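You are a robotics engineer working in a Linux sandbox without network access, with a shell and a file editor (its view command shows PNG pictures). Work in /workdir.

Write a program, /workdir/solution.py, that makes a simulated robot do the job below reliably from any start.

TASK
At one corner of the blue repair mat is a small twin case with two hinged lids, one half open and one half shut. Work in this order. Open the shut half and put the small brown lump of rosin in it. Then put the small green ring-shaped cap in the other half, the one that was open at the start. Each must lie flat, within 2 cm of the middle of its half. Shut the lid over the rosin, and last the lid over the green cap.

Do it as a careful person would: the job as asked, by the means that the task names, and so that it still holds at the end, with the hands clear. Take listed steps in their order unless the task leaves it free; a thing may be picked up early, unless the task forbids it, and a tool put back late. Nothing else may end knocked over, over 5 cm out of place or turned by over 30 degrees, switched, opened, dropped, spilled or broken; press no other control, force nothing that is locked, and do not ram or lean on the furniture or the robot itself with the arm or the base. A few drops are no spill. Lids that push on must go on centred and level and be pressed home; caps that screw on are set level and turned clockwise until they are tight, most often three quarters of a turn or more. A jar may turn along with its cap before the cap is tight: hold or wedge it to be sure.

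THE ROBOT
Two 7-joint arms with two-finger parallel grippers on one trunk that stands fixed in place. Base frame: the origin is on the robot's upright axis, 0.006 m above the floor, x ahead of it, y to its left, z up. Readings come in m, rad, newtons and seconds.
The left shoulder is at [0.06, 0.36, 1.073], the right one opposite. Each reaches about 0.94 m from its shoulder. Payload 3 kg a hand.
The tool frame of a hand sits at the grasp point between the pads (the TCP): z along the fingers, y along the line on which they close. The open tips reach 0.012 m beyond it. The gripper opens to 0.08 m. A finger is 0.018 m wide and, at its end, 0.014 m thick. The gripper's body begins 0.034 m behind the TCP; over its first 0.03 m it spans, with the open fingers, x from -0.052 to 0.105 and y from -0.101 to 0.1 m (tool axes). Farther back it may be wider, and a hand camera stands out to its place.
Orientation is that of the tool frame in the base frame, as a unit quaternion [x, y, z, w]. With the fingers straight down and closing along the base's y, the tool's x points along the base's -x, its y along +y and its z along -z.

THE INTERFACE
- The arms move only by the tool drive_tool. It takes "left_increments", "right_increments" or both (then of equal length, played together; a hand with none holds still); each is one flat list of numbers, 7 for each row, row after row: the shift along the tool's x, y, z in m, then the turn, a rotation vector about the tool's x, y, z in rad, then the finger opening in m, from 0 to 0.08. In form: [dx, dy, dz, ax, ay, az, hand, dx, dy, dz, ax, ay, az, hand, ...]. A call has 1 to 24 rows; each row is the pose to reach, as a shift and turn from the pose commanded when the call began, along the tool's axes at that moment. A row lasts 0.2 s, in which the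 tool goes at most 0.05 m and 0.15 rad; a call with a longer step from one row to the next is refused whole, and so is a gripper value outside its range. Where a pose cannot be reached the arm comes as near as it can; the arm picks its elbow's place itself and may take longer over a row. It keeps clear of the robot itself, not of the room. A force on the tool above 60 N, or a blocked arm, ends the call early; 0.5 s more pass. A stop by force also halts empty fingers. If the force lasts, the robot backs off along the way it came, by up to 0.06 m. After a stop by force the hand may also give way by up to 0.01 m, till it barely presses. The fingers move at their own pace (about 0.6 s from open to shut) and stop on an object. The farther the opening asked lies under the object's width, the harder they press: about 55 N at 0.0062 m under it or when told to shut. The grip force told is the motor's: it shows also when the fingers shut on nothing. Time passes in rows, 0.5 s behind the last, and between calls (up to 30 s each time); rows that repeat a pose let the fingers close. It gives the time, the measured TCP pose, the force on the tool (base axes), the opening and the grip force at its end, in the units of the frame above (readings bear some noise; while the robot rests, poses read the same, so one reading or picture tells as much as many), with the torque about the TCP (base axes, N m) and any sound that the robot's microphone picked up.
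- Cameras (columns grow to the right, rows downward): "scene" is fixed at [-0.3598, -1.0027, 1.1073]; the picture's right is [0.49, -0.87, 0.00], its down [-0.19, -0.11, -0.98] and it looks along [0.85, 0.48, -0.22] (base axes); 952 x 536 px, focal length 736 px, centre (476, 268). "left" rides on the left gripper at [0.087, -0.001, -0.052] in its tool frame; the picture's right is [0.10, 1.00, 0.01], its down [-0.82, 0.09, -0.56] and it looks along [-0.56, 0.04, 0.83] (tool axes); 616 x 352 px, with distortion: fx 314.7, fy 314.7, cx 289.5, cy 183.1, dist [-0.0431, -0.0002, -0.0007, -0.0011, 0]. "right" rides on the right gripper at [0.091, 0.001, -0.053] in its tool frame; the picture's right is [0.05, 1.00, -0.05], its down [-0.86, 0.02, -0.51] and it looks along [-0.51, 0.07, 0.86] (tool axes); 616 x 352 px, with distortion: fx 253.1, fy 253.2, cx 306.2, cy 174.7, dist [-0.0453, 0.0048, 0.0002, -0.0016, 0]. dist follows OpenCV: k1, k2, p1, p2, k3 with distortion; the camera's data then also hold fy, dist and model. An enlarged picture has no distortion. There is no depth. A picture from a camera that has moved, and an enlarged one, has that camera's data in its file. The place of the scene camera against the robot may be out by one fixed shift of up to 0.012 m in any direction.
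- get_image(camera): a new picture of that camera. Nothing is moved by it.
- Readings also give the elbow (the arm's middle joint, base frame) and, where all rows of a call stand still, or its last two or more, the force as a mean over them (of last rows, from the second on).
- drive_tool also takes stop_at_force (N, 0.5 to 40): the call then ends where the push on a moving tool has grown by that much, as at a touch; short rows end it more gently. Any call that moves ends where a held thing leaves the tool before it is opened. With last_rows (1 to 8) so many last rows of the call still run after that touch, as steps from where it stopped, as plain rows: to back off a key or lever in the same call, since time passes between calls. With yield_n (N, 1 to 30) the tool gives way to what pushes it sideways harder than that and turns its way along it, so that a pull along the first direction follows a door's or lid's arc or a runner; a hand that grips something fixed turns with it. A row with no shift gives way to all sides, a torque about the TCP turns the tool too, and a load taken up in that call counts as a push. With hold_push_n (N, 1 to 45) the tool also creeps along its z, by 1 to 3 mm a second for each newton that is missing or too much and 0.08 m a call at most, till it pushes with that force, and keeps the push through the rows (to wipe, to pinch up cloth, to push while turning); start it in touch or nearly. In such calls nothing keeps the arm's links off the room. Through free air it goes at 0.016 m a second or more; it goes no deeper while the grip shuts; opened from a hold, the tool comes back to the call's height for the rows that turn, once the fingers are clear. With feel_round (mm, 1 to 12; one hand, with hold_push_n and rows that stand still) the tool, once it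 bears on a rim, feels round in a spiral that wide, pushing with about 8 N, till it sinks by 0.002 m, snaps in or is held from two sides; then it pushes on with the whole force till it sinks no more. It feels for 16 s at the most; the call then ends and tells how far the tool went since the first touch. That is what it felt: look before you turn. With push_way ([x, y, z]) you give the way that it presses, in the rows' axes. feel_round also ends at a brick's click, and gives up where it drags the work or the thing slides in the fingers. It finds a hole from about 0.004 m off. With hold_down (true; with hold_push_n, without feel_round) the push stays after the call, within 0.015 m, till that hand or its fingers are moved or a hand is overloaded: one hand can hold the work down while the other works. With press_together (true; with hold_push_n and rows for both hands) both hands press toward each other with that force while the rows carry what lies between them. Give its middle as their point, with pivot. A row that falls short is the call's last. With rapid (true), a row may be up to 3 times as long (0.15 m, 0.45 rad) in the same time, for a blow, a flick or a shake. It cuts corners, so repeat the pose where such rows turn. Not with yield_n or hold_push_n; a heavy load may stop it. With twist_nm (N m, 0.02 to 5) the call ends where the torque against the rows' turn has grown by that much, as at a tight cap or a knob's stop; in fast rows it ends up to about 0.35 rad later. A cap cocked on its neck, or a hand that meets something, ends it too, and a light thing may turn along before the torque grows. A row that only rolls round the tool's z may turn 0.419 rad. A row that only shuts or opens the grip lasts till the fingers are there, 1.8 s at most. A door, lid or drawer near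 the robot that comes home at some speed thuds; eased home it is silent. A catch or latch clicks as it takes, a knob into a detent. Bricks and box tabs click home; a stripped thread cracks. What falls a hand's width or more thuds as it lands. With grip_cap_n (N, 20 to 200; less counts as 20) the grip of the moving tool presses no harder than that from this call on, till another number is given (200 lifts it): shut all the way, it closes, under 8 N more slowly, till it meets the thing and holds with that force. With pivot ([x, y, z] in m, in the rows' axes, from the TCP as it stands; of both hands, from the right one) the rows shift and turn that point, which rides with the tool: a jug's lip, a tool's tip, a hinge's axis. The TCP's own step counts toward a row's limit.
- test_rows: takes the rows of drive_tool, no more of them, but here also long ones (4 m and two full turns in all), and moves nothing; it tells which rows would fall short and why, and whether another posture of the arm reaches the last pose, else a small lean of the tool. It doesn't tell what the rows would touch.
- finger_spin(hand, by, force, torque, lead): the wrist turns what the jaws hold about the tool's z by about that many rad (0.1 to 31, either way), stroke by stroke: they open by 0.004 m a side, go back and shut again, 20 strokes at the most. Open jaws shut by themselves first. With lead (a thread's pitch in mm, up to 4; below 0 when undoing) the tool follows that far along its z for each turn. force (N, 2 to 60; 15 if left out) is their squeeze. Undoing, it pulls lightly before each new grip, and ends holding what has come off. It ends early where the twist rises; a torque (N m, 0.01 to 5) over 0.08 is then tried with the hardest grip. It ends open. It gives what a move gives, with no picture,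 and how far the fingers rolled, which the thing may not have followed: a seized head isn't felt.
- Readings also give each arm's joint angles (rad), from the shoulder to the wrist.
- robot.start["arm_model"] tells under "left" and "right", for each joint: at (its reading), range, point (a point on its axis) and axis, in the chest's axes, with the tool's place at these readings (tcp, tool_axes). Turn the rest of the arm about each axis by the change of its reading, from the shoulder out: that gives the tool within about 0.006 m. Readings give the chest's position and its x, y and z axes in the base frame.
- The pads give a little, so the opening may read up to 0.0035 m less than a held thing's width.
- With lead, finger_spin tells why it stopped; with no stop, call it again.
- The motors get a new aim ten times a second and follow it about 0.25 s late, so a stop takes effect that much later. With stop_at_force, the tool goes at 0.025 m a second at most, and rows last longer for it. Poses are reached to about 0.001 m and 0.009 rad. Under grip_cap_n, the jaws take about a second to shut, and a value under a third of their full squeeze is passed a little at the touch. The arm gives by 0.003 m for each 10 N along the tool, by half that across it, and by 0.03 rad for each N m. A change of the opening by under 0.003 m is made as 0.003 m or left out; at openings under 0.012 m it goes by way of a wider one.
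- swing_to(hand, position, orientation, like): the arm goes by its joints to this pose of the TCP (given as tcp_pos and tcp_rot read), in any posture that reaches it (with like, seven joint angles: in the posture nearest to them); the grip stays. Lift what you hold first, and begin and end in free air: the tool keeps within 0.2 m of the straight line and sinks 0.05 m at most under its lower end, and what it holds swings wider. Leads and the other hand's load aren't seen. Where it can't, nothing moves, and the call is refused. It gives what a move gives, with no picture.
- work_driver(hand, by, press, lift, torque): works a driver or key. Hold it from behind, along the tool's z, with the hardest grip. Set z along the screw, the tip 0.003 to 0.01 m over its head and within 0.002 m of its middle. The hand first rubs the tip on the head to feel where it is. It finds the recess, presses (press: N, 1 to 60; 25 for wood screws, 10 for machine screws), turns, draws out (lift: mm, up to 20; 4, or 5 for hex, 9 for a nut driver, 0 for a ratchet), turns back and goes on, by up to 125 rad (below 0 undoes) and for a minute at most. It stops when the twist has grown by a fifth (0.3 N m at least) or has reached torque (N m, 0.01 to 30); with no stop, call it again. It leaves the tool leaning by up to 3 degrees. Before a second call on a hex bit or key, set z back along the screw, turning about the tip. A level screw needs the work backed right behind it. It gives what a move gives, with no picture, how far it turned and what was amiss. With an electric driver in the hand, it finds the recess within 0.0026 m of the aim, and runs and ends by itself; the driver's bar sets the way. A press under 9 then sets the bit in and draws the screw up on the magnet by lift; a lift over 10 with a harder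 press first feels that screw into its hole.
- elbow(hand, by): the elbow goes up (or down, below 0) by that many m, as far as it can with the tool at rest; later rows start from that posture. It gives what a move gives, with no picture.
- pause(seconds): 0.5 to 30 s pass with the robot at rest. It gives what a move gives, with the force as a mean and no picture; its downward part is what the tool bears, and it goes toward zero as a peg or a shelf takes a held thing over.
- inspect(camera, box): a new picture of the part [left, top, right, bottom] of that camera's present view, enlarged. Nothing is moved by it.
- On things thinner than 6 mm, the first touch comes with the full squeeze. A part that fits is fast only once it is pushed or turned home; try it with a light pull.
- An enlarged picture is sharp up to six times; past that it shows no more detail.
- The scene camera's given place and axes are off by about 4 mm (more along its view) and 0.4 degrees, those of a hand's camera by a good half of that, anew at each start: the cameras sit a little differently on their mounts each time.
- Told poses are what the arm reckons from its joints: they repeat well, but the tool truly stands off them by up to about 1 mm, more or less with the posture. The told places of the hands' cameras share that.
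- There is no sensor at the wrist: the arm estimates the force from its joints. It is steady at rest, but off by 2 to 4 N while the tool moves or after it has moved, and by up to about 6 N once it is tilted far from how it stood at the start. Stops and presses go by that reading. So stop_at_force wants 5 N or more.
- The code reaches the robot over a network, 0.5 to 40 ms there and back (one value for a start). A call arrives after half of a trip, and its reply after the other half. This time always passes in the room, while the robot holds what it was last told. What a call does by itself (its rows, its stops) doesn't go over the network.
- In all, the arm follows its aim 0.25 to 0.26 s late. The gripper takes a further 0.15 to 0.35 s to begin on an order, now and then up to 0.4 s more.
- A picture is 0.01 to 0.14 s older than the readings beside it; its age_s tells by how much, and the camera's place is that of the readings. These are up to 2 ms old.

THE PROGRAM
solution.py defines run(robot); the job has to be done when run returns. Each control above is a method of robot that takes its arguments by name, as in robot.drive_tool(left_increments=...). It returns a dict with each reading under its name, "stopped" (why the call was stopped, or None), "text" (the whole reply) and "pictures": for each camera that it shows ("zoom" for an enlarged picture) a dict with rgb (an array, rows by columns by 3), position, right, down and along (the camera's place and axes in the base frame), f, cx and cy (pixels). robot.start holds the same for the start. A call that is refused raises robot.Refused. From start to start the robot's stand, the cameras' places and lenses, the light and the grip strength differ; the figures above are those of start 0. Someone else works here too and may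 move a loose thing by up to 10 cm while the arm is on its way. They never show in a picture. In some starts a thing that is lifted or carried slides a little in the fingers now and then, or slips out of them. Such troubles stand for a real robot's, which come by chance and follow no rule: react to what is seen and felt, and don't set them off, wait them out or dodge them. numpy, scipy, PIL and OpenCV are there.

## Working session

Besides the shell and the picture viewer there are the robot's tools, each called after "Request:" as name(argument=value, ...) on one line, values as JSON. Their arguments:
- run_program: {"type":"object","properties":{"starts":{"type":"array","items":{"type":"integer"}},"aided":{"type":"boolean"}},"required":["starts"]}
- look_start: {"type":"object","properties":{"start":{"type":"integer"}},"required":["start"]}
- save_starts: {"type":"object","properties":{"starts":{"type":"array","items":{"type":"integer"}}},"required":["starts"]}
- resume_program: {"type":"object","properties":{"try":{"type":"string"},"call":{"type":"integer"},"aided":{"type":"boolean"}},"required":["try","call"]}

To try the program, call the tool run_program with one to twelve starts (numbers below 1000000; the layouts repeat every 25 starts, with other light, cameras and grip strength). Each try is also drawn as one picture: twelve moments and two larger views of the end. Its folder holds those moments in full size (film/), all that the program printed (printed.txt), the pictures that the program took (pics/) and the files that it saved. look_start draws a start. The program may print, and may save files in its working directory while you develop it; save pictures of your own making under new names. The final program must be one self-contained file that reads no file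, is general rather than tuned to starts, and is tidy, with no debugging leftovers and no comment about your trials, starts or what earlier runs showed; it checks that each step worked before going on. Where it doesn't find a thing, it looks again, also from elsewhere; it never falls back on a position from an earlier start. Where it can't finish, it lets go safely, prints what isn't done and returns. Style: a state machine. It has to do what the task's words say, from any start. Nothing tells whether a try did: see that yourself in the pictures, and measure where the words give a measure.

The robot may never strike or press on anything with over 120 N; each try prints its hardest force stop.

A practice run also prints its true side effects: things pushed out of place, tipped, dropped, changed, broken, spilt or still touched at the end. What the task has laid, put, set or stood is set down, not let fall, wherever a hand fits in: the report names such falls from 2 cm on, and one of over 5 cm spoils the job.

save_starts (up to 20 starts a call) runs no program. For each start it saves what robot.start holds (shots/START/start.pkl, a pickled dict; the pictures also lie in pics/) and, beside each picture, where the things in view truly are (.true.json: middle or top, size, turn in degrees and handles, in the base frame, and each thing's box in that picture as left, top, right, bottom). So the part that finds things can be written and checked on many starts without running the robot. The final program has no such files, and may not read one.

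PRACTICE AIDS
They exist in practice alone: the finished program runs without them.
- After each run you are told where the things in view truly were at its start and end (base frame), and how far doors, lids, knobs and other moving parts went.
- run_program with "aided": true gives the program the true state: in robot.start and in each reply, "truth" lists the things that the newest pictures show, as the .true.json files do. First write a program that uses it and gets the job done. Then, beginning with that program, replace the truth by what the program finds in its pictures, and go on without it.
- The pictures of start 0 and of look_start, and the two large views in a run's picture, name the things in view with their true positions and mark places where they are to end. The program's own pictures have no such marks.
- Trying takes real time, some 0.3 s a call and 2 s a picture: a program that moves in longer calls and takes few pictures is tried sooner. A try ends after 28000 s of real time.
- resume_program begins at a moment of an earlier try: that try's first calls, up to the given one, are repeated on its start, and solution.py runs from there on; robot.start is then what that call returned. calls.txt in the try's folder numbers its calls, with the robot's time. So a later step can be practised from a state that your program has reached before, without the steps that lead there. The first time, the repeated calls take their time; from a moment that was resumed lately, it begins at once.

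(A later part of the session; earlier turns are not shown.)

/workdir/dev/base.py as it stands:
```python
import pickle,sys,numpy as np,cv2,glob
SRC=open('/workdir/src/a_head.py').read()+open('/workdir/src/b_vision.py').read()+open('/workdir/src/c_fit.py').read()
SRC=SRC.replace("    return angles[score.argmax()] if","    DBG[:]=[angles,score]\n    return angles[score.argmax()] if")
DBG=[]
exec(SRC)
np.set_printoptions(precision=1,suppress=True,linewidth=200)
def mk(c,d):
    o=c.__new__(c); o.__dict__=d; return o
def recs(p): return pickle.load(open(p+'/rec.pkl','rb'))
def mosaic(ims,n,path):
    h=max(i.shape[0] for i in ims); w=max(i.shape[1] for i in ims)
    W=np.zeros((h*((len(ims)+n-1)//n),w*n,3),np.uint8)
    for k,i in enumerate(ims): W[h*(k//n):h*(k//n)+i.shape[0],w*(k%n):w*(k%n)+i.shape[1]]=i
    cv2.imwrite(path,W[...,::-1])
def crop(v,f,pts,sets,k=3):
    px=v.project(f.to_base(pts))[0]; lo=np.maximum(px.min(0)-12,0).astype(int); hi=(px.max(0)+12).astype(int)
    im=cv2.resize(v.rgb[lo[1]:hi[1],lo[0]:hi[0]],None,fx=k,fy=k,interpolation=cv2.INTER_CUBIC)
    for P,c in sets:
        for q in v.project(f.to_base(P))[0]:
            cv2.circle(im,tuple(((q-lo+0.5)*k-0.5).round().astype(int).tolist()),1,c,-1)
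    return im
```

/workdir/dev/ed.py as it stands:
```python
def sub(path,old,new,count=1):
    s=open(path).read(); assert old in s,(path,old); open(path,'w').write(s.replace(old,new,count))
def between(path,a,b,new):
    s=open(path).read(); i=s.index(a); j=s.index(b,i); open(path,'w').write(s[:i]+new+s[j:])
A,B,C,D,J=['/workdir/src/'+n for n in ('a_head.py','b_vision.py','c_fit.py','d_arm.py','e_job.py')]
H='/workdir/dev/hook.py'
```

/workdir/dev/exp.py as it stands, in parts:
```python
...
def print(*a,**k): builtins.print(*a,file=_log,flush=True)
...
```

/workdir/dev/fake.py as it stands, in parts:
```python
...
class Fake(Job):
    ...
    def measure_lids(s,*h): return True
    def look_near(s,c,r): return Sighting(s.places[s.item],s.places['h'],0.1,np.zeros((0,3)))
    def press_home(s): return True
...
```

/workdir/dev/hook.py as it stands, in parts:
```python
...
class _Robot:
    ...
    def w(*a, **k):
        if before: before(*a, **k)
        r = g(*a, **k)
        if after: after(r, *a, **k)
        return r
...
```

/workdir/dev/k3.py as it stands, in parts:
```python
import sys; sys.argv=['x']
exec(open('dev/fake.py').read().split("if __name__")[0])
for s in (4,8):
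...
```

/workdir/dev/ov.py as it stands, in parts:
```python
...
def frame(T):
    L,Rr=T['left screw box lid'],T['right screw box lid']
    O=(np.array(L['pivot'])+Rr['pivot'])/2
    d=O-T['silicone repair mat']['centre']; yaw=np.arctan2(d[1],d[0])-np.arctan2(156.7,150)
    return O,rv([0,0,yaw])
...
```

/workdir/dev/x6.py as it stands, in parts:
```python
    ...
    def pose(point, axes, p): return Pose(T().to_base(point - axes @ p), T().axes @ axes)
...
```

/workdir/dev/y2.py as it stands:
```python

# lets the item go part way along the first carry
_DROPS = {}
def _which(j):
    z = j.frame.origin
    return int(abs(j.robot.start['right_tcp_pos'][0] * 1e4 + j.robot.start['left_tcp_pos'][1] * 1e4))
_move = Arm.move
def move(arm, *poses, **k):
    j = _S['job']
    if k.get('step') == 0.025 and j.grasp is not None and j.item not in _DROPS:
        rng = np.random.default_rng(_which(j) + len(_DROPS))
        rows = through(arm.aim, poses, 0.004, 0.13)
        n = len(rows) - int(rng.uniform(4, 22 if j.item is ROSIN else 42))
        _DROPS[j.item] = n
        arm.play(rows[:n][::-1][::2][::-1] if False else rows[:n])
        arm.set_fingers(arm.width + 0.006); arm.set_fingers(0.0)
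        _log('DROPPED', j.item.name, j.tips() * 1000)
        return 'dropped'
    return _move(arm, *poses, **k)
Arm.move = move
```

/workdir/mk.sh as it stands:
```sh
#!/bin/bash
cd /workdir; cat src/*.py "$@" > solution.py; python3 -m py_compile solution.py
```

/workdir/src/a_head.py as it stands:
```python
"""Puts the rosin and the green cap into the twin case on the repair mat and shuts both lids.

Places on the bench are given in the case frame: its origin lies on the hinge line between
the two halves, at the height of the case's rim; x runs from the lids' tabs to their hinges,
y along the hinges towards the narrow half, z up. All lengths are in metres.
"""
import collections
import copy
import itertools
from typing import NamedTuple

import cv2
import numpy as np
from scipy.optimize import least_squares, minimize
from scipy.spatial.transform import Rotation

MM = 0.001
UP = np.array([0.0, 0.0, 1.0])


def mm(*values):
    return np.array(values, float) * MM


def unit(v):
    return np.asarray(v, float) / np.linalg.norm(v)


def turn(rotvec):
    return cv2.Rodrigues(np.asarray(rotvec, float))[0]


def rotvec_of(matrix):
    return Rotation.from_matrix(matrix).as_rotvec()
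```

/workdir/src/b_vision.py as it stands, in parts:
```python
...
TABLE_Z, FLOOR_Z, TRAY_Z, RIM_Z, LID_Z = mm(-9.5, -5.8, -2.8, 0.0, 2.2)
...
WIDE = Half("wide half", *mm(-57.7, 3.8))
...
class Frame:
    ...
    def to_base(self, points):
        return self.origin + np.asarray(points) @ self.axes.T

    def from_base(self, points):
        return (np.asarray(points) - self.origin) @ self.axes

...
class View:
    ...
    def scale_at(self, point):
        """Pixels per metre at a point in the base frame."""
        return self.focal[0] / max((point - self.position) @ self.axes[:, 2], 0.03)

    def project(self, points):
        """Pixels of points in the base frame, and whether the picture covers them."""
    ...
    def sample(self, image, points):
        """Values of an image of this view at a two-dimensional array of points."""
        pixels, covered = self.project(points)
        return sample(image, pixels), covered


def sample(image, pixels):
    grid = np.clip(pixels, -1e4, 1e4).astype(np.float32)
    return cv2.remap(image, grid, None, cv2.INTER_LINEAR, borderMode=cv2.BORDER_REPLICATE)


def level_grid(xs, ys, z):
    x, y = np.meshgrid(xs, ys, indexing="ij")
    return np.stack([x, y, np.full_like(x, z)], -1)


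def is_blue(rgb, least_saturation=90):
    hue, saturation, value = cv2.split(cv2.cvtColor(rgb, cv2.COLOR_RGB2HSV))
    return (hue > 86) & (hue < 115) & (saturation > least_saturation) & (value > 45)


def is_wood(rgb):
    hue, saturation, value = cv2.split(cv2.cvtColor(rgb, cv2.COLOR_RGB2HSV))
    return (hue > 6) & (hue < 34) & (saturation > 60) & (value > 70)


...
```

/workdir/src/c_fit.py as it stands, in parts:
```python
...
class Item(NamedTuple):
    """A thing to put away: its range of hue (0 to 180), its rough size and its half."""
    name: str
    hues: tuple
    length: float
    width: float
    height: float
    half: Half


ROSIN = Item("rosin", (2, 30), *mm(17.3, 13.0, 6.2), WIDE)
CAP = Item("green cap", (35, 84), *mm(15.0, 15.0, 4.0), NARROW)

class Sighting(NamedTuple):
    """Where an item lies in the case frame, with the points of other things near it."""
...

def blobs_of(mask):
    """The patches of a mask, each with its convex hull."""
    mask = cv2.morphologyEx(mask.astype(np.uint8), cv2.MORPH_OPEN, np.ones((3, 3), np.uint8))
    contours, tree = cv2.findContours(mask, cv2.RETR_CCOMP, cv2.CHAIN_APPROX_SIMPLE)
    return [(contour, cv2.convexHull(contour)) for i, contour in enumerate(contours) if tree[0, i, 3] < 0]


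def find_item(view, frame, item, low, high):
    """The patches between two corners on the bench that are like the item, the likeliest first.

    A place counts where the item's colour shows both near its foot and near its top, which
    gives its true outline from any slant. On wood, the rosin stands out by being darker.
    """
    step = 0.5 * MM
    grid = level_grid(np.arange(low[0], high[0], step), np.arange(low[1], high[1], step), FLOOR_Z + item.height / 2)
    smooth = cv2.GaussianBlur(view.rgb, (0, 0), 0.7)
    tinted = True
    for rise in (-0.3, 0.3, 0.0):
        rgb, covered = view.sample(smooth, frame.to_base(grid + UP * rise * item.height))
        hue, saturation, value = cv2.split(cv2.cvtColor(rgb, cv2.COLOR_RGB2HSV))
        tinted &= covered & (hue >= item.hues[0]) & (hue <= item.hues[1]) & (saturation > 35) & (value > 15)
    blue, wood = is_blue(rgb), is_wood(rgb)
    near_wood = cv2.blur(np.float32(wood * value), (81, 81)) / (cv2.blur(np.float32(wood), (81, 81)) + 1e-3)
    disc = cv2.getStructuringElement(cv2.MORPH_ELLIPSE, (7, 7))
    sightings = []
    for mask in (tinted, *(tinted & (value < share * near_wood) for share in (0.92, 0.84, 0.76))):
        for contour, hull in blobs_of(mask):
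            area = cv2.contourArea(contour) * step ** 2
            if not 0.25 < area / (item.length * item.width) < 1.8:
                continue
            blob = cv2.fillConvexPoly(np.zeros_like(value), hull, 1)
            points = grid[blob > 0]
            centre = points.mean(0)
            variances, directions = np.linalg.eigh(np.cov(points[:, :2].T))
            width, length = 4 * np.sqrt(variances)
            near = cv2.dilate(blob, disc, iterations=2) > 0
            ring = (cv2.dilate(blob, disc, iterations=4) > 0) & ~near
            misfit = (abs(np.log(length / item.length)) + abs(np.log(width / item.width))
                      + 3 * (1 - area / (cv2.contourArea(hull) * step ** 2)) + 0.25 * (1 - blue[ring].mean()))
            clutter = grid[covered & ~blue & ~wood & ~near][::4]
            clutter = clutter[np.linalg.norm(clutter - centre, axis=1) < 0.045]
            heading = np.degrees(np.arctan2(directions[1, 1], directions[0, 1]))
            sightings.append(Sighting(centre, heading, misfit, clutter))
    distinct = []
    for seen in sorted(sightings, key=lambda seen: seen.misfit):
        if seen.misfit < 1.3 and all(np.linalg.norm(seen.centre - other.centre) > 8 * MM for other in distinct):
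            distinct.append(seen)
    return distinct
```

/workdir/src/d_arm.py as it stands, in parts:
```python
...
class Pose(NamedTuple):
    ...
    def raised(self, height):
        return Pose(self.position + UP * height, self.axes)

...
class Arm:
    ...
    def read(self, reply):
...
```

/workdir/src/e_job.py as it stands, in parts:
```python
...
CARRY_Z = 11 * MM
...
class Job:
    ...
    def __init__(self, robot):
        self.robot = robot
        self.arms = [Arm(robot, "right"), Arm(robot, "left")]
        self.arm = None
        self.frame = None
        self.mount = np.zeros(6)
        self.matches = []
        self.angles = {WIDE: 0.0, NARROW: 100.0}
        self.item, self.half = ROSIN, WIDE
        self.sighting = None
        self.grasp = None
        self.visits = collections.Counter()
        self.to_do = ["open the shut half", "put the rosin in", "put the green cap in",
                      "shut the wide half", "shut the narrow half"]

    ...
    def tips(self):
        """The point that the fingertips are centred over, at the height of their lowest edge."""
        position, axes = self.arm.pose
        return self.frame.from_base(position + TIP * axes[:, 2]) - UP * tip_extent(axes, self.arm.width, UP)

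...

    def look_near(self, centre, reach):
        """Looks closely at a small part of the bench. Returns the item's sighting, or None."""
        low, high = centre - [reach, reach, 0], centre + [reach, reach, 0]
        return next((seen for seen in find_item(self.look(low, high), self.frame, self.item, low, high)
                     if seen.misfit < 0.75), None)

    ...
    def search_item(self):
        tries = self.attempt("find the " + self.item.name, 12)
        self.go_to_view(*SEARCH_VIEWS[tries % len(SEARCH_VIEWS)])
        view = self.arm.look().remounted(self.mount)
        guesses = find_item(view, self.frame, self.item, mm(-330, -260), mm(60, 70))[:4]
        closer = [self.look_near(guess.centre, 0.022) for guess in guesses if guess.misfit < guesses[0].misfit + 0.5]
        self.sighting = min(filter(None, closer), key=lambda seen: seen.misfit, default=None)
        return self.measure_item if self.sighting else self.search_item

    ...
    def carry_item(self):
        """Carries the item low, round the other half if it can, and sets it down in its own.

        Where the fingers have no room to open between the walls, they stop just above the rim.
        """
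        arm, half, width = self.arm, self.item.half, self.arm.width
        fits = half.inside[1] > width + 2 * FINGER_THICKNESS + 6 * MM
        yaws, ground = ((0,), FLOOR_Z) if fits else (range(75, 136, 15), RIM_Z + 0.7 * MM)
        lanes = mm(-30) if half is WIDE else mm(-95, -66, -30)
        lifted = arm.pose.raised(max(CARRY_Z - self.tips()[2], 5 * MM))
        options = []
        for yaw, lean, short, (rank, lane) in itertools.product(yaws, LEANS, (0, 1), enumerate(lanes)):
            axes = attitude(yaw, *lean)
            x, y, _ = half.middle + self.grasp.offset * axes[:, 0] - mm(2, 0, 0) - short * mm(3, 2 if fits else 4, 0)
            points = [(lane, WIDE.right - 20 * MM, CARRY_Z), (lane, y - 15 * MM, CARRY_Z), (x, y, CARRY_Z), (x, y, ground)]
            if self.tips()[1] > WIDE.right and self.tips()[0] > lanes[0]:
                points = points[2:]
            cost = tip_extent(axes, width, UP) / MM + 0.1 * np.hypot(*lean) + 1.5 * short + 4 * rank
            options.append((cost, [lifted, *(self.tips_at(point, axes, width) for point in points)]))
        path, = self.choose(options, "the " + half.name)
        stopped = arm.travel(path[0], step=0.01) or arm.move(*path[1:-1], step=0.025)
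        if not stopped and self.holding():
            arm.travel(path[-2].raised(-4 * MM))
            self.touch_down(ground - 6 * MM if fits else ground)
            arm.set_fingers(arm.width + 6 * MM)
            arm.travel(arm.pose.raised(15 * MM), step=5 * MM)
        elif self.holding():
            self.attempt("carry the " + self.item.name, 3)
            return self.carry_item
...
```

View /workdir/m1.png

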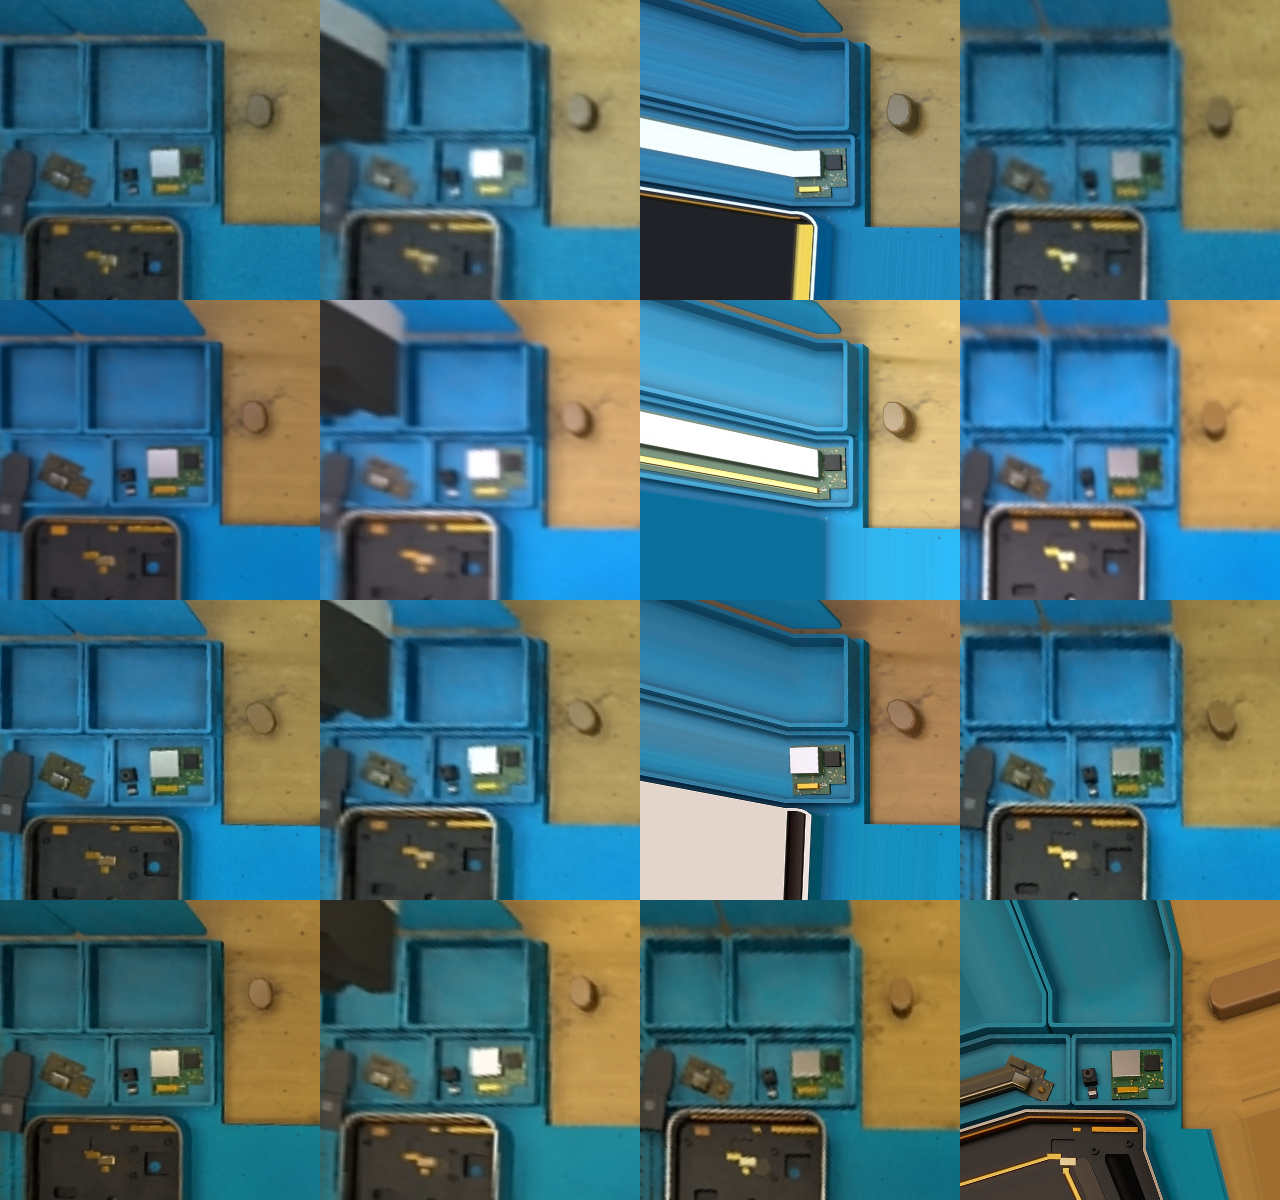

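```bash
cd /workdir && cat > dev/w2.py <<'EOF'
exec(open('dev/base.py').read())
np.set_printoptions(precision=2)
for s in (30,27,33,32):
    R=[r for r in recs('runs/030_start%d'%s) if r[0]=='item' and r[6]]
    k=0
    for r in R:
        v=mk(View,r[1]); f=mk(Frame,r[2]); c=f.from_base(r[6]['centre'])
        if c[0]<-0.1 or not v.project(np.array(r[6]['centre']))[1]: continue
        g=level_grid(c[0]+np.arange(-30,30,.5)*MM,c[1]+np.arange(-30,14,.5)*MM,-0.004)
        rgb,cov=v.sample(cv2.GaussianBlur(v.rgb,(0,0),.7),f.to_base(g)); L=np.log(rgb+10.)
        F=np.stack([L[...,:2].mean(-1),L[...,0]-L[...,1],L[...,2]-L[...,1]],-1)
        d=np.linalg.norm(g[...,:2]-c[:2],axis=-1)
        a,b=F[(d<.004)&cov],F[(d>.016)&cov]
        print(s,r[6]['size'] if not k else '','px/mm %.1f'%(v.scale_at(np.array(r[6]['centre']))*MM),'wood',np.median(b,0),'sd',b.std(0),'rosin-wood',a.mean(0)-np.median(b,0),'sd',a.std(0)); k+=1
        if k==5: break
EOF
python3 dev/w2.py
```

```text
30 [0.017, 0.013, 0.006] px/mm 1.2 wood [ 4.99  0.11 -0.42] sd [0.04 0.01 0.03] rosin-wood [-0.2  -0.05  0.22] sd [0.02 0.01 0.01]
30  px/mm 0.8 wood [ 5.19  0.08 -0.35] sd [0.06 0.01 0.04] rosin-wood [-0.13 -0.05  0.2 ] sd [0.03 0.   0.02]
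30  px/mm 4.4 wood [ 5.14  0.1  -0.34] sd [0.08 0.01 0.05] rosin-wood [-0.13 -0.07  0.24] sd [0.01 0.01 0.01]
30  px/mm 0.8 wood [ 5.09  0.11 -0.49] sd [0.05 0.01 0.02] rosin-wood [-0.27  0.    0.11] sd [0.01 0.   0.02]
30  px/mm 4.5 wood [ 5.15  0.13 -0.48] sd [0.05 0.01 0.01] rosin-wood [-0.28  0.    0.12] sd [0.01 0.01 0.01]
27 [0.017, 0.012, 0.006] px/mm 1.4 wood [ 5.04  0.24 -0.46] sd [0.05 0.01 0.03] rosin-wood [-0.16  0.    0.19] sd [0.02 0.01 0.03]
27  px/mm 0.9 wood [ 5.28  0.22 -0.38] sd [0.12 0.04 0.07] rosin-wood [-0.1  -0.02  0.18] sd [0.03 0.01 0.02]
27  px/mm 5.4 wood [ 5.36  0.14 -0.38] sd [0.16 0.09 0.07] rosin-wood [-0.08 -0.03  0.18] sd [0.01 0.   0.01]
27  px/mm 0.9 wood [ 5.3   0.25 -0.52] sd [0.04 0.   0.01] rosin-wood [-0.21  0.05  0.02] sd [0.   0.   0.02]
27  px/mm 5.5 wood [ 5.15  0.16 -0.5 ] sd [0.05 0.01 0.01] rosin-wood [-0.22  0.05  0.03] sd [0.01 0.   0.01]
33 [0.017, 0.013, 0.006] px/mm 1.5 wood [ 5.06  0.15 -0.52] sd [0.05 0.01 0.03] rosin-wood [-0.16  0.    0.13] sd [0.01 0.01 0.01]
33  px/mm 0.9 wood [ 5.12  0.13 -0.46] sd [0.06 0.01 0.03] rosin-wood [-0.07 -0.03  0.16] sd [0.02 0.01 0.01]
33  px/mm 5.4 wood [ 5.08  0.26 -0.4 ] sd [0.06 0.01 0.03] rosin-wood [-0.06 -0.04  0.16] sd [0.01 0.01 0.01]
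33  px/mm 0.9 wood [ 5.09  0.15 -0.57] sd [0.06 0.01 0.01] rosin-wood [-0.2   0.05  0.03] sd [0.01 0.01 0.03]
33  px/mm 1.3 wood [ 5.06  0.14 -0.54] sd [0.04 0.01 0.03] rosin-wood [-0.18  0.03  0.08] sd [0.01 0.01 0.01]
32 [0.016, 0.012, 0.006] px/mm 1.5 wood [ 5.    0.25 -0.69] sd [0.06 0.01 0.03] rosin-wood [-0.06 -0.02  0.29] sd [0.02 0.01 0.02]
32  px/mm 0.9 wood [ 5.18  0.24 -0.63] sd [0.06 0.02 0.06] rosin-wood [-0.05 -0.02  0.22] sd [0.02 0.   0.02]
32  px/mm 0.9 wood [ 5.1   0.25 -0.77] sd [0.04 0.01 0.02] rosin-wood [-0.16  0.05  0.13] sd [0.01 0.01 0.02]
32  px/mm 5.3 wood [ 5.07  0.32 -0.7 ] sd [0.07 0.01 0.02] rosin-wood [-0.15  0.05  0.12] sd [0.01 0.   0.01]
32  px/mm 1.3 wood [ 5.07  0.25 -0.73] sd [0.05 0.01 0.04] rosin-wood [-0.15  0.04  0.16] sd [0.   0.   0.01]
```

```bash
cd /workdir && python3 - <<'EOF'
exec(open('dev/ed.py').read())
between(C,'def find_item(view','    disc = cv2.getStructuringElement','''def dullness(rgb):
    """How much darker and greyer each place is than the wood round it."""
    shade = np.log(rgb + np.float32(10)) @ np.float32([-0.5, -1.5, 1.0])
    wood = np.float32(is_wood(rgb))
    return shade - cv2.blur(wood * shade, (81, 81)) / (cv2.blur(wood, (81, 81)) + 1e-6)


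def find_item(view, frame, item, low, high):
    """The patches between two corners on the bench that are like the item, the likeliest first.

    A place counts where the item's colour shows both near its foot and near its top, which
    gives its true outline from any slant. On wood, the rosin stands out by being duller.
    """
    step = 0.5 * MM
    grid = level_grid(np.arange(low[0], high[0], step), np.arange(low[1], high[1], step), FLOOR_Z + item.height / 2)
    smooth = cv2.GaussianBlur(view.rgb, (0, 0), 0.7)
    tinted, dull = True, np.inf
    for rise in (-0.3, 0.3, 0.0):
        rgb, covered = view.sample(smooth, frame.to_base(grid + UP * rise * item.height))
        hue, saturation, value = cv2.split(cv2.cvtColor(rgb, cv2.COLOR_RGB2HSV))
        tinted &= covered & (hue >= item.hues[0]) & (hue <= item.hues[1]) & (saturation > 35) & (value > 15)
        dull = np.minimum(dull, dullness(rgb))
    blue, wood = is_blue(rgb), is_wood(rgb)
''')
sub(C,"for mask in (tinted, *(tinted & (value < share * near_wood) for share in (0.92, 0.84, 0.76))):","for mask in (tinted, *(tinted & (dull > level) for level in (0.08, 0.12, 0.17, 0.23))):")
sub(C,'''            clutter = grid[covered''','''            core = np.linalg.norm(points - centre, axis=1) < 0.3 * length
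            PL=np.log(rgb[blob > 0][core] + 10.0).std(0).max()
            clutter = grid[covered''')
EOF
cat > dev/i4.py <<'EOF'
exec(open('dev/base.py').read().replace("exec(SRC)","""SRC=SRC.replace("            clutter = grid[covered","            DBG.append((centre*1000,length*1000,width*1000,misfit,PL))\\n            clutter = grid[covered")
PL=0
exec(SRC)"""))
from multiprocessing import Pool
def one(p):
  out=[]
  try: R=recs(p)
  except Exception: return out
  for n,r in enumerate(R):
    if r[0]!='item' or not r[6]: continue
    v=mk(View,r[1]); f=mk(Frame,r[2]); t=r[6]; c=f.from_base(t['centre']); it=ROSIN if r[3]=='rosin' else CAP
    DBG.clear(); find_item(v,f,it,r[4],r[5])
    d=sorted([d for d in DBG if np.linalg.norm((d[0]-c*1000)[:2])<8],key=lambda d:d[3]); o=sorted([d for d in DBG if np.linalg.norm((d[0]-c*1000)[:2])>=8],key=lambda d:d[3])
    wide=r[5][0]-r[4][0]>0.2
    vis=v.project(np.array(t['centre']))[1] and np.all(c[:2]>r[4][:2]+.01) and np.all(c[:2]<r[5][:2]-.01)
    out.append((p[5:],n,r[3],wide,vis,c*1000,d[:1],o[:3]))
  return out
O=sum(Pool().map(one,sys.argv[1:]),[])
np.set_printoptions(precision=2)
for name in ('rosin','green cap'):
  for wide in (1,0):
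    for wood in (0,1):
      X=[o for o in O if o[2]==name and o[3]==wide and o[4] and (o[5][0]>-90 and o[5][1]<-62)==wood]
      if not X: continue
      A=np.array([[*(o[6][0][0]-o[5])[:2],*o[6][0][1:]] for o in X if o[6]])
      print(name,'wide'*wide,'wood'*wood,len(X),'missed',[(o[0],o[1]) for o in X if not o[6]][:6],'mean',A.mean(0),'sd',A.std(0)[:2],'worst misfit',np.sort(A[:,4])[-5:],'PL',np.sort(A[:,5])[-4:])
    Y=sorted([(q[3],q[4],q[0][:2].round(),o[0]) for o in O if o[2]==name and o[3]==wide for q in o[7]],key=lambda y:y[0])
    seen=[]
    for y in Y:
      if len(seen)<6 and all(np.linalg.norm(y[2]-s)>12 for s in seen):
        seen.append(y[2]); Z=[z for z in Y if np.linalg.norm(z[2]-y[2])<12]; print('      other %.2f PL %.2f'%y[:2],y[2],y[3],len(Z),'minPL %.2f'%min(z[1] for z in Z))
EOF
OMP_NUM_THREADS=1 python3 dev/i4.py runs/01[2-5]* runs/029_start14 runs/029_start29 runs/030*
```

```text
rosin wide  50 missed [('030_start28', 105), ('030_start28', 147)] mean [-0.22  0.33 14.01 10.26  0.54  0.04] sd [0.46 0.5 ] worst misfit [0.92 0.92 0.96 1.03 1.03] PL [0.07 0.08 0.08 0.08]
rosin wide wood 43 missed [] mean [-2.81 -1.74 19.5  15.1   0.89  0.26] sd [2.   2.17] worst misfit [1.45 1.5  1.65 1.71 1.78] PL [0.4  0.46 0.53 0.54]
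      other 0.40 PL 0.19 [-69.  14.] 030_start32 33 minPL 0.14
      other 0.48 PL 0.03 [-62. -35.] 030_start32 12 minPL 0.02
      other 0.62 PL 0.18 [-242. -178.] 012_start6 19 minPL 0.16
      other 0.62 PL 0.24 [-110.   -1.] 030_start27 49 minPL 0.16
      other 0.87 PL 0.26 [-247. -212.] 030_start27 7 minPL 0.16
      other 0.95 PL 0.05 [ 6. 64.] 030_start30 5 minPL 0.03
rosin   136 missed [] mean [-0.11  0.43 15.99 11.8   0.29  0.05] sd [0.45 0.63] worst misfit [0.48 0.49 0.52 0.58 0.6 ] PL [0.12 0.13 0.13 0.15]
rosin  wood 15 missed [('030_start33', 80), ('030_start33', 95)] mean [-3.92 -1.75 18.89 14.82  0.94  0.35] sd [1.46 1.85] worst misfit [0.98 1.   1.55 1.61 1.62] PL [0.46 0.48 0.48 0.49]
      other 0.35 PL 0.03 [-63. -34.] 030_start32 45 minPL 0.02
      other 0.59 PL 0.12 [  6. -57.] 013_start3 38 minPL 0.03
      other 0.60 PL 0.46 [-241. -177.] 030_start32 24 minPL 0.43
      other 0.69 PL 0.38 [-70.  15.] 030_start28 19 minPL 0.36
      other 1.05 PL 0.52 [-110.   -5.] 015_start7 18 minPL 0.31
      other 1.19 PL 0.13 [-239. -195.] 030_start27 10 minPL 0.13
green cap wide  20 missed [] mean [-0.17  0.25 14.57 14.38  0.15  0.11] sd [0.42 0.31] worst misfit [0.21 0.22 0.22 0.23 0.26] PL [0.13 0.14 0.15 0.15]
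      other 1.08 PL 0.06 [-69. -45.] 029_start14 20 minPL 0.06
      other 2.37 PL 0.25 [-244. -170.] 014_start13 12 minPL 0.10
green cap   76 missed [] mean [-0.13  0.45 15.61 14.53  0.16  0.33] sd [0.46 0.5 ] worst misfit [0.25 0.26 0.27 0.28 0.34] PL [0.55 0.55 0.57 0.59]
```

```bash
cd /workdir && cat > dev/w3.py <<'EOF'
exec(open('dev/base.py').read())
for p in sys.argv[1:]:
    try: R=[r for r in recs(p) if r[0]=='item' and r[6]]
    except Exception: continue
    o={'rosin':[],'green cap':[]}
    for r in R:
        v=mk(View,r[1]); f=mk(Frame,r[2]); c=f.from_base(r[6]['centre'])
        if not v.project(np.array(r[6]['centre']))[1]: continue
        g=level_grid(c[0]+np.arange(-8,8,.5)*MM,c[1]+np.arange(-8,8,.5)*MM,c[2]+r[6]['size'][2]/2)
        rgb,cov=v.sample(cv2.GaussianBlur(v.rgb,(0,0),.7),f.to_base(g)); d=np.linalg.norm(g[...,:2]-c[:2],axis=-1)
        m=(d<.003) if r[3]=='rosin' else (d>.005)&(d<.0065)
        o[r[3]].append(np.median(cv2.cvtColor(rgb,cv2.COLOR_RGB2HSV)[m],0))
    print(p[5:],*['%s H%d-%d S%d-%d V%d-%d'%(k[:5],*np.ravel([np.min(a,0),np.max(a,0)],'F')) for k,a in o.items() if a])
EOF
python3 dev/w3.py runs/012_start[01] runs/01[3-5]* runs/029* runs/030* | grep rosin
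```

```text
012_start0 rosin H14-21 S115-149 V106-147 green H55-62 S98-148 V78-101
012_start1 rosin H14-18 S130-167 V127-158 green H57-66 S107-148 V82-109
013_start10 rosin H13-18 S116-137 V99-135 green H59-66 S121-145 V77-104
013_start12 rosin H14-15 S96-148 V110-148 green H62-65 S123-138 V77-110
013_start3 rosin H15-18 S120-146 V134-183 green H56-62 S129-141 V102-125
013_start4 rosin H13-15 S127-153 V142-165 green H55-63 S123-140 V97-122
013_start6 rosin H16-16 S131-153 V93-125 green H53-58 S126-142 V69-105
013_start8 rosin H15-16 S132-147 V122-138 green H61-64 S117-133 V88-114
014_start12 rosin H14-16 S102-147 V103-146 green H62-65 S114-142 V82-111
014_start13 rosin H12-16 S83-118 V112-141 green H58-68 S97-121 V87-110
014_start2 rosin H16-18 S141-161 V111-164 green H58-62 S129-146 V73-118
014_start26 rosin H16-22 S111-130 V122-166 green H61-62 S130-145 V108-140
014_start31 rosin H14-16 S109-140 V127-167 green H61-69 S117-139 V90-135
014_start8 rosin H15-16 S134-147 V128-148 green H62-64 S120-132 V88-111
015_start11 rosin H15-17 S109-129 V84-111 green H59-65 S122-137 V68-92
015_start7 rosin H17-18 S127-158 V107-153 green H57-64 S106-134 V76-105
015_start9 rosin H16-20 S76-120 V107-144 green H67-72 S114-134 V80-110
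029_start14 rosin H15-17 S108-145 V93-157 green H56-57 S114-150 V78-94
029_start29 rosin H12-14 S118-137 V109-133 green H54-62 S120-144 V83-100
029_start5 rosin H16-18 S108-148 V114-148 green H65-71 S65-216 V55-146
030_start27 rosin H13-18 S72-150 V112-198
030_start28 rosin H14-22 S85-144 V111-179
030_start30 rosin H20-26 S35-107 V91-156
030_start32 rosin H14-17 S124-167 V103-178
030_start33 rosin H14-21 S87-150 V123-164
```

```bash
cd /workdir && cat > dev/w4.py <<'EOF'
exec(open('dev/base.py').read())
np.set_printoptions(precision=2)
rows=[]
def ch(x): L=np.log(np.median(x,0)+1.); return [L[0]-L[1],L[2]-L[1]]
for p in sys.argv[1:]:
    try: R=[r for r in recs(p) if r[0]=='item' and r[6] and r[3]=='rosin']
    except Exception: continue
    for r in R[:7]:
        v=mk(View,r[1]); f=mk(Frame,r[2]); c=f.from_base(r[6]['centre'])
        if not v.project(np.array(r[6]['centre']))[1]: continue
        g=level_grid(c[0]+np.arange(-2,2,.5)*MM,c[1]+np.arange(-2,2,.5)*MM,c[2]+r[6]['size'][2]/2)
        rgb,cov=v.sample(v.rgb,f.to_base(g)); w=is_wood(v.rgb); b=is_blue(v.rgb)
        if w.mean()>.12: rows.append([*ch(v.rgb[w]),ch(v.rgb[b])[1],*ch(rgb.reshape(-1,3)),w.mean()])
A=np.array(rows); print(len(A),'woodRG woodBG matBG rosRG rosBG'); print(A.mean(0),A.std(0),A.min(0),A.max(0)); print(np.corrcoef(A.T))
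for n,x in (('matBG',A[:,2]-A[:,1]+A[:,1].mean()),('rosRG',A[:,3]-A[:,0]+A[:,0].mean()),('rosBG',A[:,4]-A[:,1]+A[:,1].mean())): print(n,x.std().round(2),x.min().round(2),x.max().round(2))
EOF
python3 dev/w4.py runs/012_start[01] runs/01[3-5]* runs/029* runs/030*
```

```text
71 woodRG woodBG matBG rosRG rosBG
[ 0.23 -0.55  0.28  0.25 -0.42  0.24] [0.05 0.09 0.08 0.06 0.09 0.08] [ 0.09 -0.79  0.07  0.05 -0.65  0.12] [ 0.34 -0.39  0.43  0.36 -0.18  0.45]
[[ 1.   -0.15  0.18  0.85 -0.22  0.09]
 [-0.15  1.    0.07 -0.08  0.34 -0.09]
 [ 0.18  0.07  1.    0.2  -0.06 -0.07]
 [ 0.85 -0.08  0.2   1.   -0.37 -0.15]
 [-0.22  0.34 -0.06 -0.37  1.    0.27]
 [ 0.09 -0.09 -0.07 -0.15  0.27  1.  ]]
matBG 0.12 0.03 0.54
rosRG 0.03 0.16 0.33
rosBG 0.1 -0.66 -0.19
```

```bash
cd /workdir && python3 - <<'EOF'
exec(open('dev/ed.py').read())
sub(C,'Item("rosin", (2, 30)','Item("rosin", (0, 37)'); sub(C,'(35, 84)','(38, 84)')
between(C,'def dullness(','    distinct = []','''def dull_patches(rgb):
    """Masks of the places that are darker and greyer than the wood round them, cut at edges."""
    colour, wood = np.log(rgb + np.float32(10)), np.float32(is_wood(rgb))
    shade = colour @ np.float32([-0.5, -1.5, 1.0])
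    dullness = shade - cv2.blur(wood * shade, (121, 121)) / (cv2.blur(wood, (121, 121)) + 1e-6)
    on_wood = cv2.blur(wood, (61, 61)) > 0.5
    contrast = np.hypot(*np.gradient(cv2.GaussianBlur(shade, (0, 0), 0.6)))
    return [on_wood & (dullness > least) & (contrast < most) for least in (0.05, 0.15) for most in (0.02, 0.035, 0.06)]


def find_item(view, frame, item, low, high):
    """The patches between two corners on the bench that are like the item, the likeliest first.

    A place counts where the item's colour shows both near its foot and near its top, which
    gives its true outline from any slant. On wood, the rosin stands out by being duller.
    """
    step = 0.5 * MM
    grid = level_grid(np.arange(low[0], high[0], step), np.arange(low[1], high[1], step), FLOOR_Z + item.height / 2)
    smooth = cv2.GaussianBlur(view.rgb, (0, 0), 0.7)
    tint = 255
    for rise in (-0.3, 0.3, 0.0):
        rgb, covered = view.sample(smooth, frame.to_base(grid + UP * rise * item.height))
        hue, saturation, value = cv2.split(cv2.cvtColor(rgb, cv2.COLOR_RGB2HSV))
        tint = np.minimum(tint, saturation * (covered & (hue >= item.hues[0]) & (hue <= item.hues[1]) & (value > 15)))
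    blue, wood = is_blue(rgb), is_wood(rgb)
    disc = cv2.getStructuringElement(cv2.MORPH_ELLIPSE, (7, 7))
    sightings = []
    for mask in [tint > level for level in (12, 35, 70)] + [patches & (tint > 12) for patches in dull_patches(rgb)]:
        for contour, hull in blobs_of(mask):
            area = cv2.contourArea(contour) * step ** 2
            if not 0.25 < area / (item.length * item.width) < 1.8:
                continue
            blob = cv2.fillConvexPoly(np.zeros_like(value), hull, 1)
            points = grid[blob > 0]
            centre = points.mean(0)
            variances, directions = np.linalg.eigh(np.cov(points[:, :2].T))
            wider, longer = np.log(4 * np.sqrt(variances) / [item.width, item.length])
            near = cv2.dilate(blob, disc, iterations=2) > 0
            ring = (cv2.dilate(blob, disc, iterations=4) > 0) & ~near
            misfit = (0.7 * abs(longer + wider) + 1.5 * abs(longer - wider)
                      + 3 * (1 - area / (cv2.contourArea(hull) * step ** 2))
                      + 0.5 * (1 - blue[ring].mean()) - 0.4 * wood[ring].mean())
            length, width, PL = item.length*np.exp(longer), item.width*np.exp(wider), longer-wider
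            clutter = grid[covered & ~blue & ~wood & ~near][::4]
            clutter = clutter[np.linalg.norm(clutter - centre, axis=1) < 0.045]
            heading = np.degrees(np.arctan2(directions[1, 1], directions[0, 1]))
            sightings.append(Sighting(centre, heading, misfit, clutter))
''')
EOF
time OMP_NUM_THREADS=1 python3 dev/i4.py runs/01[2-5]* runs/029_start14 runs/029_start29 runs/030*
```

```text
rosin wide  50 missed [('030_start28', 105), ('030_start28', 147)] mean [-0.22  0.36 14.34 10.61  0.41  0.01] sd [0.46 0.49] worst misfit [0.7  0.72 0.77 0.81 0.83] PL [0.07 0.08 0.1  0.12]
rosin wide wood 43 missed [] mean [-0.97  0.66 17.43 13.28  0.82 -0.01] sd [2.03 2.03] worst misfit [1.01 1.12 1.16 1.21 1.27] PL [0.19 0.21 0.21 0.23]
      other 0.53 PL -0.10 [-63. -35.] 014_start2 16 minPL -0.21
      other 0.58 PL 0.15 [-69.  14.] 030_start32 88 minPL 0.15
      other 0.59 PL 0.10 [ -58. -234.] 030_start33 29 minPL -0.02
      other 0.74 PL 0.03 [ 6. 64.] 014_start13 11 minPL -0.20
      other 0.87 PL -0.04 [  10. -251.] 030_start32 27 minPL -0.15
      other 0.95 PL -0.01 [  33. -223.] 030_start33 3 minPL -0.01
rosin   136 missed [] mean [-0.11  0.39 16.07 11.88  0.27  0.02] sd [0.44 0.63] worst misfit [0.47 0.48 0.48 0.51 0.54] PL [0.12 0.12 0.15 0.15]
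rosin  wood 15 missed [] mean [-0.24 -0.38 14.65 11.12  0.58 -0.01] sd [0.77 0.45] worst misfit [0.62 0.63 0.64 0.65 0.66] PL [0.03 0.03 0.04 0.05]
      other 0.54 PL -0.14 [-62. -34.] 030_start32 38 minPL -0.26
      other 0.60 PL 0.08 [  6. -57.] 013_start3 108 minPL 0.03
      other 0.73 PL 0.10 [-70.  14.] 029_start14 51 minPL 0.08
      other 0.89 PL -0.22 [-242. -177.] 030_start32 17 minPL -0.26
      other 0.99 PL 0.22 [ -63. -239.] 030_start28 18 minPL 0.04
      other 1.10 PL 0.13 [-234. -195.] 030_start32 26 minPL 0.09
green cap wide  20 missed [] mean [-0.17  0.25 14.57 14.38  0.14  0.01] sd [0.42 0.31] worst misfit [0.17 0.2  0.2  0.23 0.24] PL [0.02 0.03 0.03 0.03]
      other 1.34 PL 0.24 [-69. -45.] 014_start2 21 minPL 0.20
      other 1.76 PL 0.43 [-307. -145.] 013_start10 1 minPL 0.43
      other 1.96 PL 0.07 [-155.   11.] 012_start0 1 minPL 0.07
      other 2.04 PL 0.28 [-309.  -51.] 029_start29 2 minPL 0.28
      other 2.06 PL 0.37 [-124.  -19.] 012_start0 1 minPL 0.37
      other 2.45 PL 0.37 [-312.    9.] 014_start31 3 minPL 0.37
green cap   76 missed [] mean [-0.13  0.45 15.61 14.53  0.22  0.07] sd [0.46 0.5 ] worst misfit [0.36 0.37 0.38 0.39 0.46] PL [0.14 0.14 0.14 0.16]
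real	0m20.480s
user	0m29.450s
sys	0m3.520s
```

```bash
cd /workdir && python3 - <<'EOF'
exec(open('dev/ed.py').read())
sub(C,'''    """A thing to put away: its range of hue (0 to 180), its rough size and its half."""
    name: str
    hues: tuple
''','''    """A thing to put away: its range of hue (0 to 180), its rough size and its half."""
    name: str
    hues: tuple
    solid: bool
''')
sub(C,'(0, 37), *mm(17.3, 13.0, 6.2)','(0, 37), True, *mm(16.4, 12.2, 6.2)'); sub(C,'(38, 84), ','(38, 84), False, ')
between(C,'def blobs_of(','def dull_patches','''def blobs_of(mask, border=0):
    """The outlines of the patches that lie wholly in a mask, each with a border of so many pixels."""
    mask = cv2.morphologyEx(mask.astype(np.uint8), cv2.MORPH_OPEN, np.ones((3, 3), np.uint8))
    contours, tree = cv2.findContours(mask, cv2.RETR_CCOMP, cv2.CHAIN_APPROX_SIMPLE)
    return [(contour, border) for i, contour in enumerate(contours)
            if tree[0, i, 3] < 0 and contour.min() > 0 and np.all(contour + 1 < mask.shape[::-1])]


''')
between(C,'    sightings = []\n    for mask','    distinct = []','''    blobs = [blob for level in (12, 35, 70) for blob in blobs_of(tint > level)]
    blobs += [blob for patches in dull_patches(rgb) for blob in blobs_of(patches & (tint > 12), border=1.3)]
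    sightings = []
    for contour, border in blobs:
        area, hull = cv2.contourArea(contour), cv2.convexHull(contour)
        if not 0.25 < area * step ** 2 / (item.length * item.width) < 1.8:
            continue
        blob = cv2.fillConvexPoly(np.zeros_like(value), hull, 1)
        points = grid[blob > 0]
        centre = points.mean(0)
        variances, directions = np.linalg.eigh(np.cov(points[:, :2].T))
        wider, longer = np.log((4 * np.sqrt(variances) + 2 * border * step) / [item.width, item.length])
        ragged = 1 - area / cv2.contourArea(hull)
        square = max(0.0, area / np.prod(cv2.minAreaRect(hull)[1]) - 0.88)
        core = rgb[blob > 0][np.linalg.norm(points - centre, axis=1) < 0.3 * item.length]
        mottled = item.solid * max(0.0, np.log(core + 10.0).std(0).max() - 0.12)
        near = cv2.dilate(blob, disc, iterations=2) > 0
        ring = (cv2.dilate(blob, disc, iterations=4) > 0) & ~near
        misfit = (0.7 * abs(longer + wider) + 1.5 * abs(longer - wider) + 3 * (ragged + square) + 1.5 * mottled
                  + 0.5 * (1 - blue[ring].mean()) - 0.4 * wood[ring].mean())
        length, width, PL = item.length*np.exp(longer), item.width*np.exp(wider), square
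        clutter = grid[covered & ~blue & ~wood & ~near][::4]
        clutter = clutter[np.linalg.norm(clutter - centre, axis=1) < 0.045]
        heading = np.degrees(np.arctan2(directions[1, 1], directions[0, 1]))
        sightings.append(Sighting(centre, heading, misfit, clutter))
''')
s=open('dev/i4.py').read().replace('"            clutter = grid[covered","            DBG.append((centre*1000,length*1000,width*1000,misfit,PL))\\\\n            clutter','"        clutter = grid[covered","        DBG.append((centre*1000,item.length*np.exp(longer)*1000,item.width*np.exp(wider)*1000,misfit,square))\\\\n        clutter'); open('dev/i4.py','w').write(s)
sub(C,"        length, width, PL = item.length*np.exp(longer), item.width*np.exp(wider), square\n","")
EOF
head -2 dev/i4.py; time OMP_NUM_THREADS=1 python3 dev/i4.py runs/01[2-5]* runs/029_start14 runs/029_start29 runs/030*
```

```text
exec(open('dev/base.py').read().replace("exec(SRC)","""SRC=SRC.replace("        clutter = grid[covered","        DBG.append((centre*1000,item.length*np.exp(longer)*1000,item.width*np.exp(wider)*1000,misfit,square))\\n        clutter = grid[covered")
PL=0
rosin wide  50 missed [('030_start28', 105), ('030_start28', 147)] mean [-0.22  0.36 14.31 10.57  0.33  0.  ] sd [0.46 0.49] worst misfit [0.63 0.65 0.68 0.74 0.76] PL [0. 0. 0. 0.]
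rosin wide wood 43 missed [] mean [-0.51  1.02 17.79 13.69  0.86  0.  ] sd [1.74 1.48] worst misfit [1.21 1.3  1.34 1.36 1.43] PL [0. 0. 0. 0.]
      other 0.52 PL 0.00 [ -58. -234.] 030_start33 33 minPL 0.00
      other 0.55 PL 0.00 [-62. -35.] 030_start32 10 minPL 0.00
      other 0.69 PL 0.00 [-70.  14.] 029_start14 82 minPL 0.00
      other 0.70 PL 0.00 [  10. -251.] 030_start32 25 minPL 0.00
      other 0.84 PL 0.00 [ 13. -54.] 013_start12 78 minPL 0.00
      other 0.87 PL 0.00 [-74. -34.] 012_start6 16 minPL 0.00
rosin   136 missed [] mean [-0.1   0.41 16.04 11.82  0.23  0.  ] sd [0.45 0.64] worst misfit [0.4  0.4  0.41 0.41 0.47] PL [0. 0. 0. 0.]
rosin  wood 15 missed [] mean [-0.14 -0.31 15.57 12.04  0.38  0.  ] sd [0.7  0.45] worst misfit [0.41 0.43 0.46 0.48 0.49] PL [0. 0. 0. 0.]
      other 0.59 PL 0.01 [-62. -34.] 030_start32 38 minPL 0.00
      other 0.80 PL 0.00 [ -60. -233.] 030_start30 42 minPL 0.00
      other 1.08 PL 0.00 [-45. -68.] 030_start30 14 minPL 0.00
      other 1.23 PL 0.00 [-234. -195.] 030_start32 9 minPL 0.00
      other 1.31 PL 0.00 [-69.  13.] 014_start2 51 minPL 0.00
      other 1.33 PL 0.00 [ 16. -54.] 030_start33 12 minPL 0.00
green cap wide  20 missed [] mean [-0.17  0.25 14.57 14.38  0.14  0.  ] sd [0.42 0.31] worst misfit [0.17 0.2  0.2  0.23 0.24] PL [0. 0. 0. 0.]
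      other 1.34 PL 0.00 [-69. -45.] 014_start2 21 minPL 0.00
      other 1.76 PL 0.00 [-307. -145.] 013_start10 1 minPL 0.00
      other 1.96 PL 0.00 [-155.   11.] 012_start0 1 minPL 0.00
      other 2.04 PL 0.00 [-309.  -51.] 029_start29 3 minPL 0.00
      other 2.06 PL 0.00 [-124.  -19.] 012_start0 1 minPL 0.00
      other 2.45 PL 0.00 [-312.    9.] 014_start31 3 minPL 0.00
green cap   76 missed [] mean [-0.13  0.45 15.61 14.53  0.22  0.  ] sd [0.46 0.5 ] worst misfit [0.36 0.37 0.38 0.39 0.46] PL [0. 0. 0. 0.]
real	0m21.240s
user	0m30.156s
sys	0m3.648s
```

```bash
cd /workdir && python3 - <<'EOF'
exec(open('dev/ed.py').read())
sub(C,"        square = max(0.0, area / np.prod(cv2.minAreaRect(hull)[1]) - 0.88)\n","")
sub(C,"3 * (ragged + square)","3 * ragged")
between(C,'def blobs_of(','def dull_patches','''def blobs_of(mask):
    """The outlines of a mask's patches, but for those that its edge cuts off."""
    mask = cv2.morphologyEx(mask.astype(np.uint8), cv2.MORPH_OPEN, np.ones((3, 3), np.uint8))
    contours, tree = cv2.findContours(mask, cv2.RETR_CCOMP, cv2.CHAIN_APPROX_SIMPLE)
    return [contour for i, contour in enumerate(contours)
            if tree[0, i, 3] < 0 and contour.min() > 0 and np.all(contour + 1 < mask.shape[::-1])]


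''')
sub(C,"[blob for level in (12, 35, 70) for blob in blobs_of(tint > level)]","[(blob, 0.0) for level in (12, 35, 70) for blob in blobs_of(tint > level)]")
sub(C,"[blob for patches in dull_patches(rgb) for blob in blobs_of(patches & (tint > 12), border=1.3)]","[(blob, 1.3 * MM) for patches in dull_patches(rgb) for blob in blobs_of(patches & (tint > 12))]")
sub(C,"for contour, border in blobs","for contour, cut_away in blobs"); sub(C,"2 * border * step","cut_away")
sub('dev/i4.py',"misfit,square","misfit,mottled")
between(J,"        guesses = find_item(view","        return self.measure_item if self.sighting",'''        closer = []
        for guess in find_item(view, self.frame, self.item, mm(-330, -260), mm(60, 70))[:8]:
            if not any(seen.misfit < 0.4 for seen in closer):
                closer += filter(None, [self.look_near(guess.centre, 0.022, 0.55 if tries < 6 else 0.75)])
        self.sighting = min(closer, key=lambda seen: seen.misfit, default=None)
''')
sub(J,"def look_near(self, centre, reach):","def look_near(self, centre, reach, misfit=0.75):")
sub(J,"if seen.misfit < 0.75), None)","if seen.misfit < misfit), None)")
sub(C,"if seen.misfit < 1.3 and","if seen.misfit < 1.5 and")
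# the hand turns over the open mat, and crosses the clutter in long steps
sub(J,'''            points = [(lane, WIDE.right - 20 * MM, CARRY_Z), (lane, y - 15 * MM, CARRY_Z), (x, y, CARRY_Z), (x, y, ground)]
            if self.tips()[1] > WIDE.right and self.tips()[0] > lanes[0]:
                points = points[2:]
''','''            way = [(-115 * MM, beside), (lane, beside), (lane, y - 15 * MM)]
            if start[0] > -115 * MM:
                way = way[1:] if start[1] < WIDE.right else []
            points = [(*point, CARRY_Z) for point in [*way, (x, y)]] + [(x, y, ground)]
''')
sub(J,'''        lifted = arm.pose.raised(max(CARRY_Z - self.tips()[2], 5 * MM))
''','''        start, beside = self.tips(), WIDE.right - 22 * MM
        lifted = arm.pose.raised(max(CARRY_Z - start[2], 5 * MM))
''')
sub(J,"arm.move(*path[1:-1], step=0.025)","arm.move(*path[1:-1], step=0.03)")
sub('dev/y2.py',"k.get('step') == 0.025","k.get('step') == 0.03")
sub('dev/y2.py',"rng.uniform(4, 22 if","rng.uniform(9 if j.item is ROSIN else 4, 34 if")
sub('dev/fake.py',"def look_near(s,c,r)","def look_near(s,c,r,m=0)")
EOF
./mk.sh dev/hook.py dev/y2.py; OMP_NUM_THREADS=1 python3 dev/fake.py "[0,4,6,12]" "[0,2]" q
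```

```text
8 done
```

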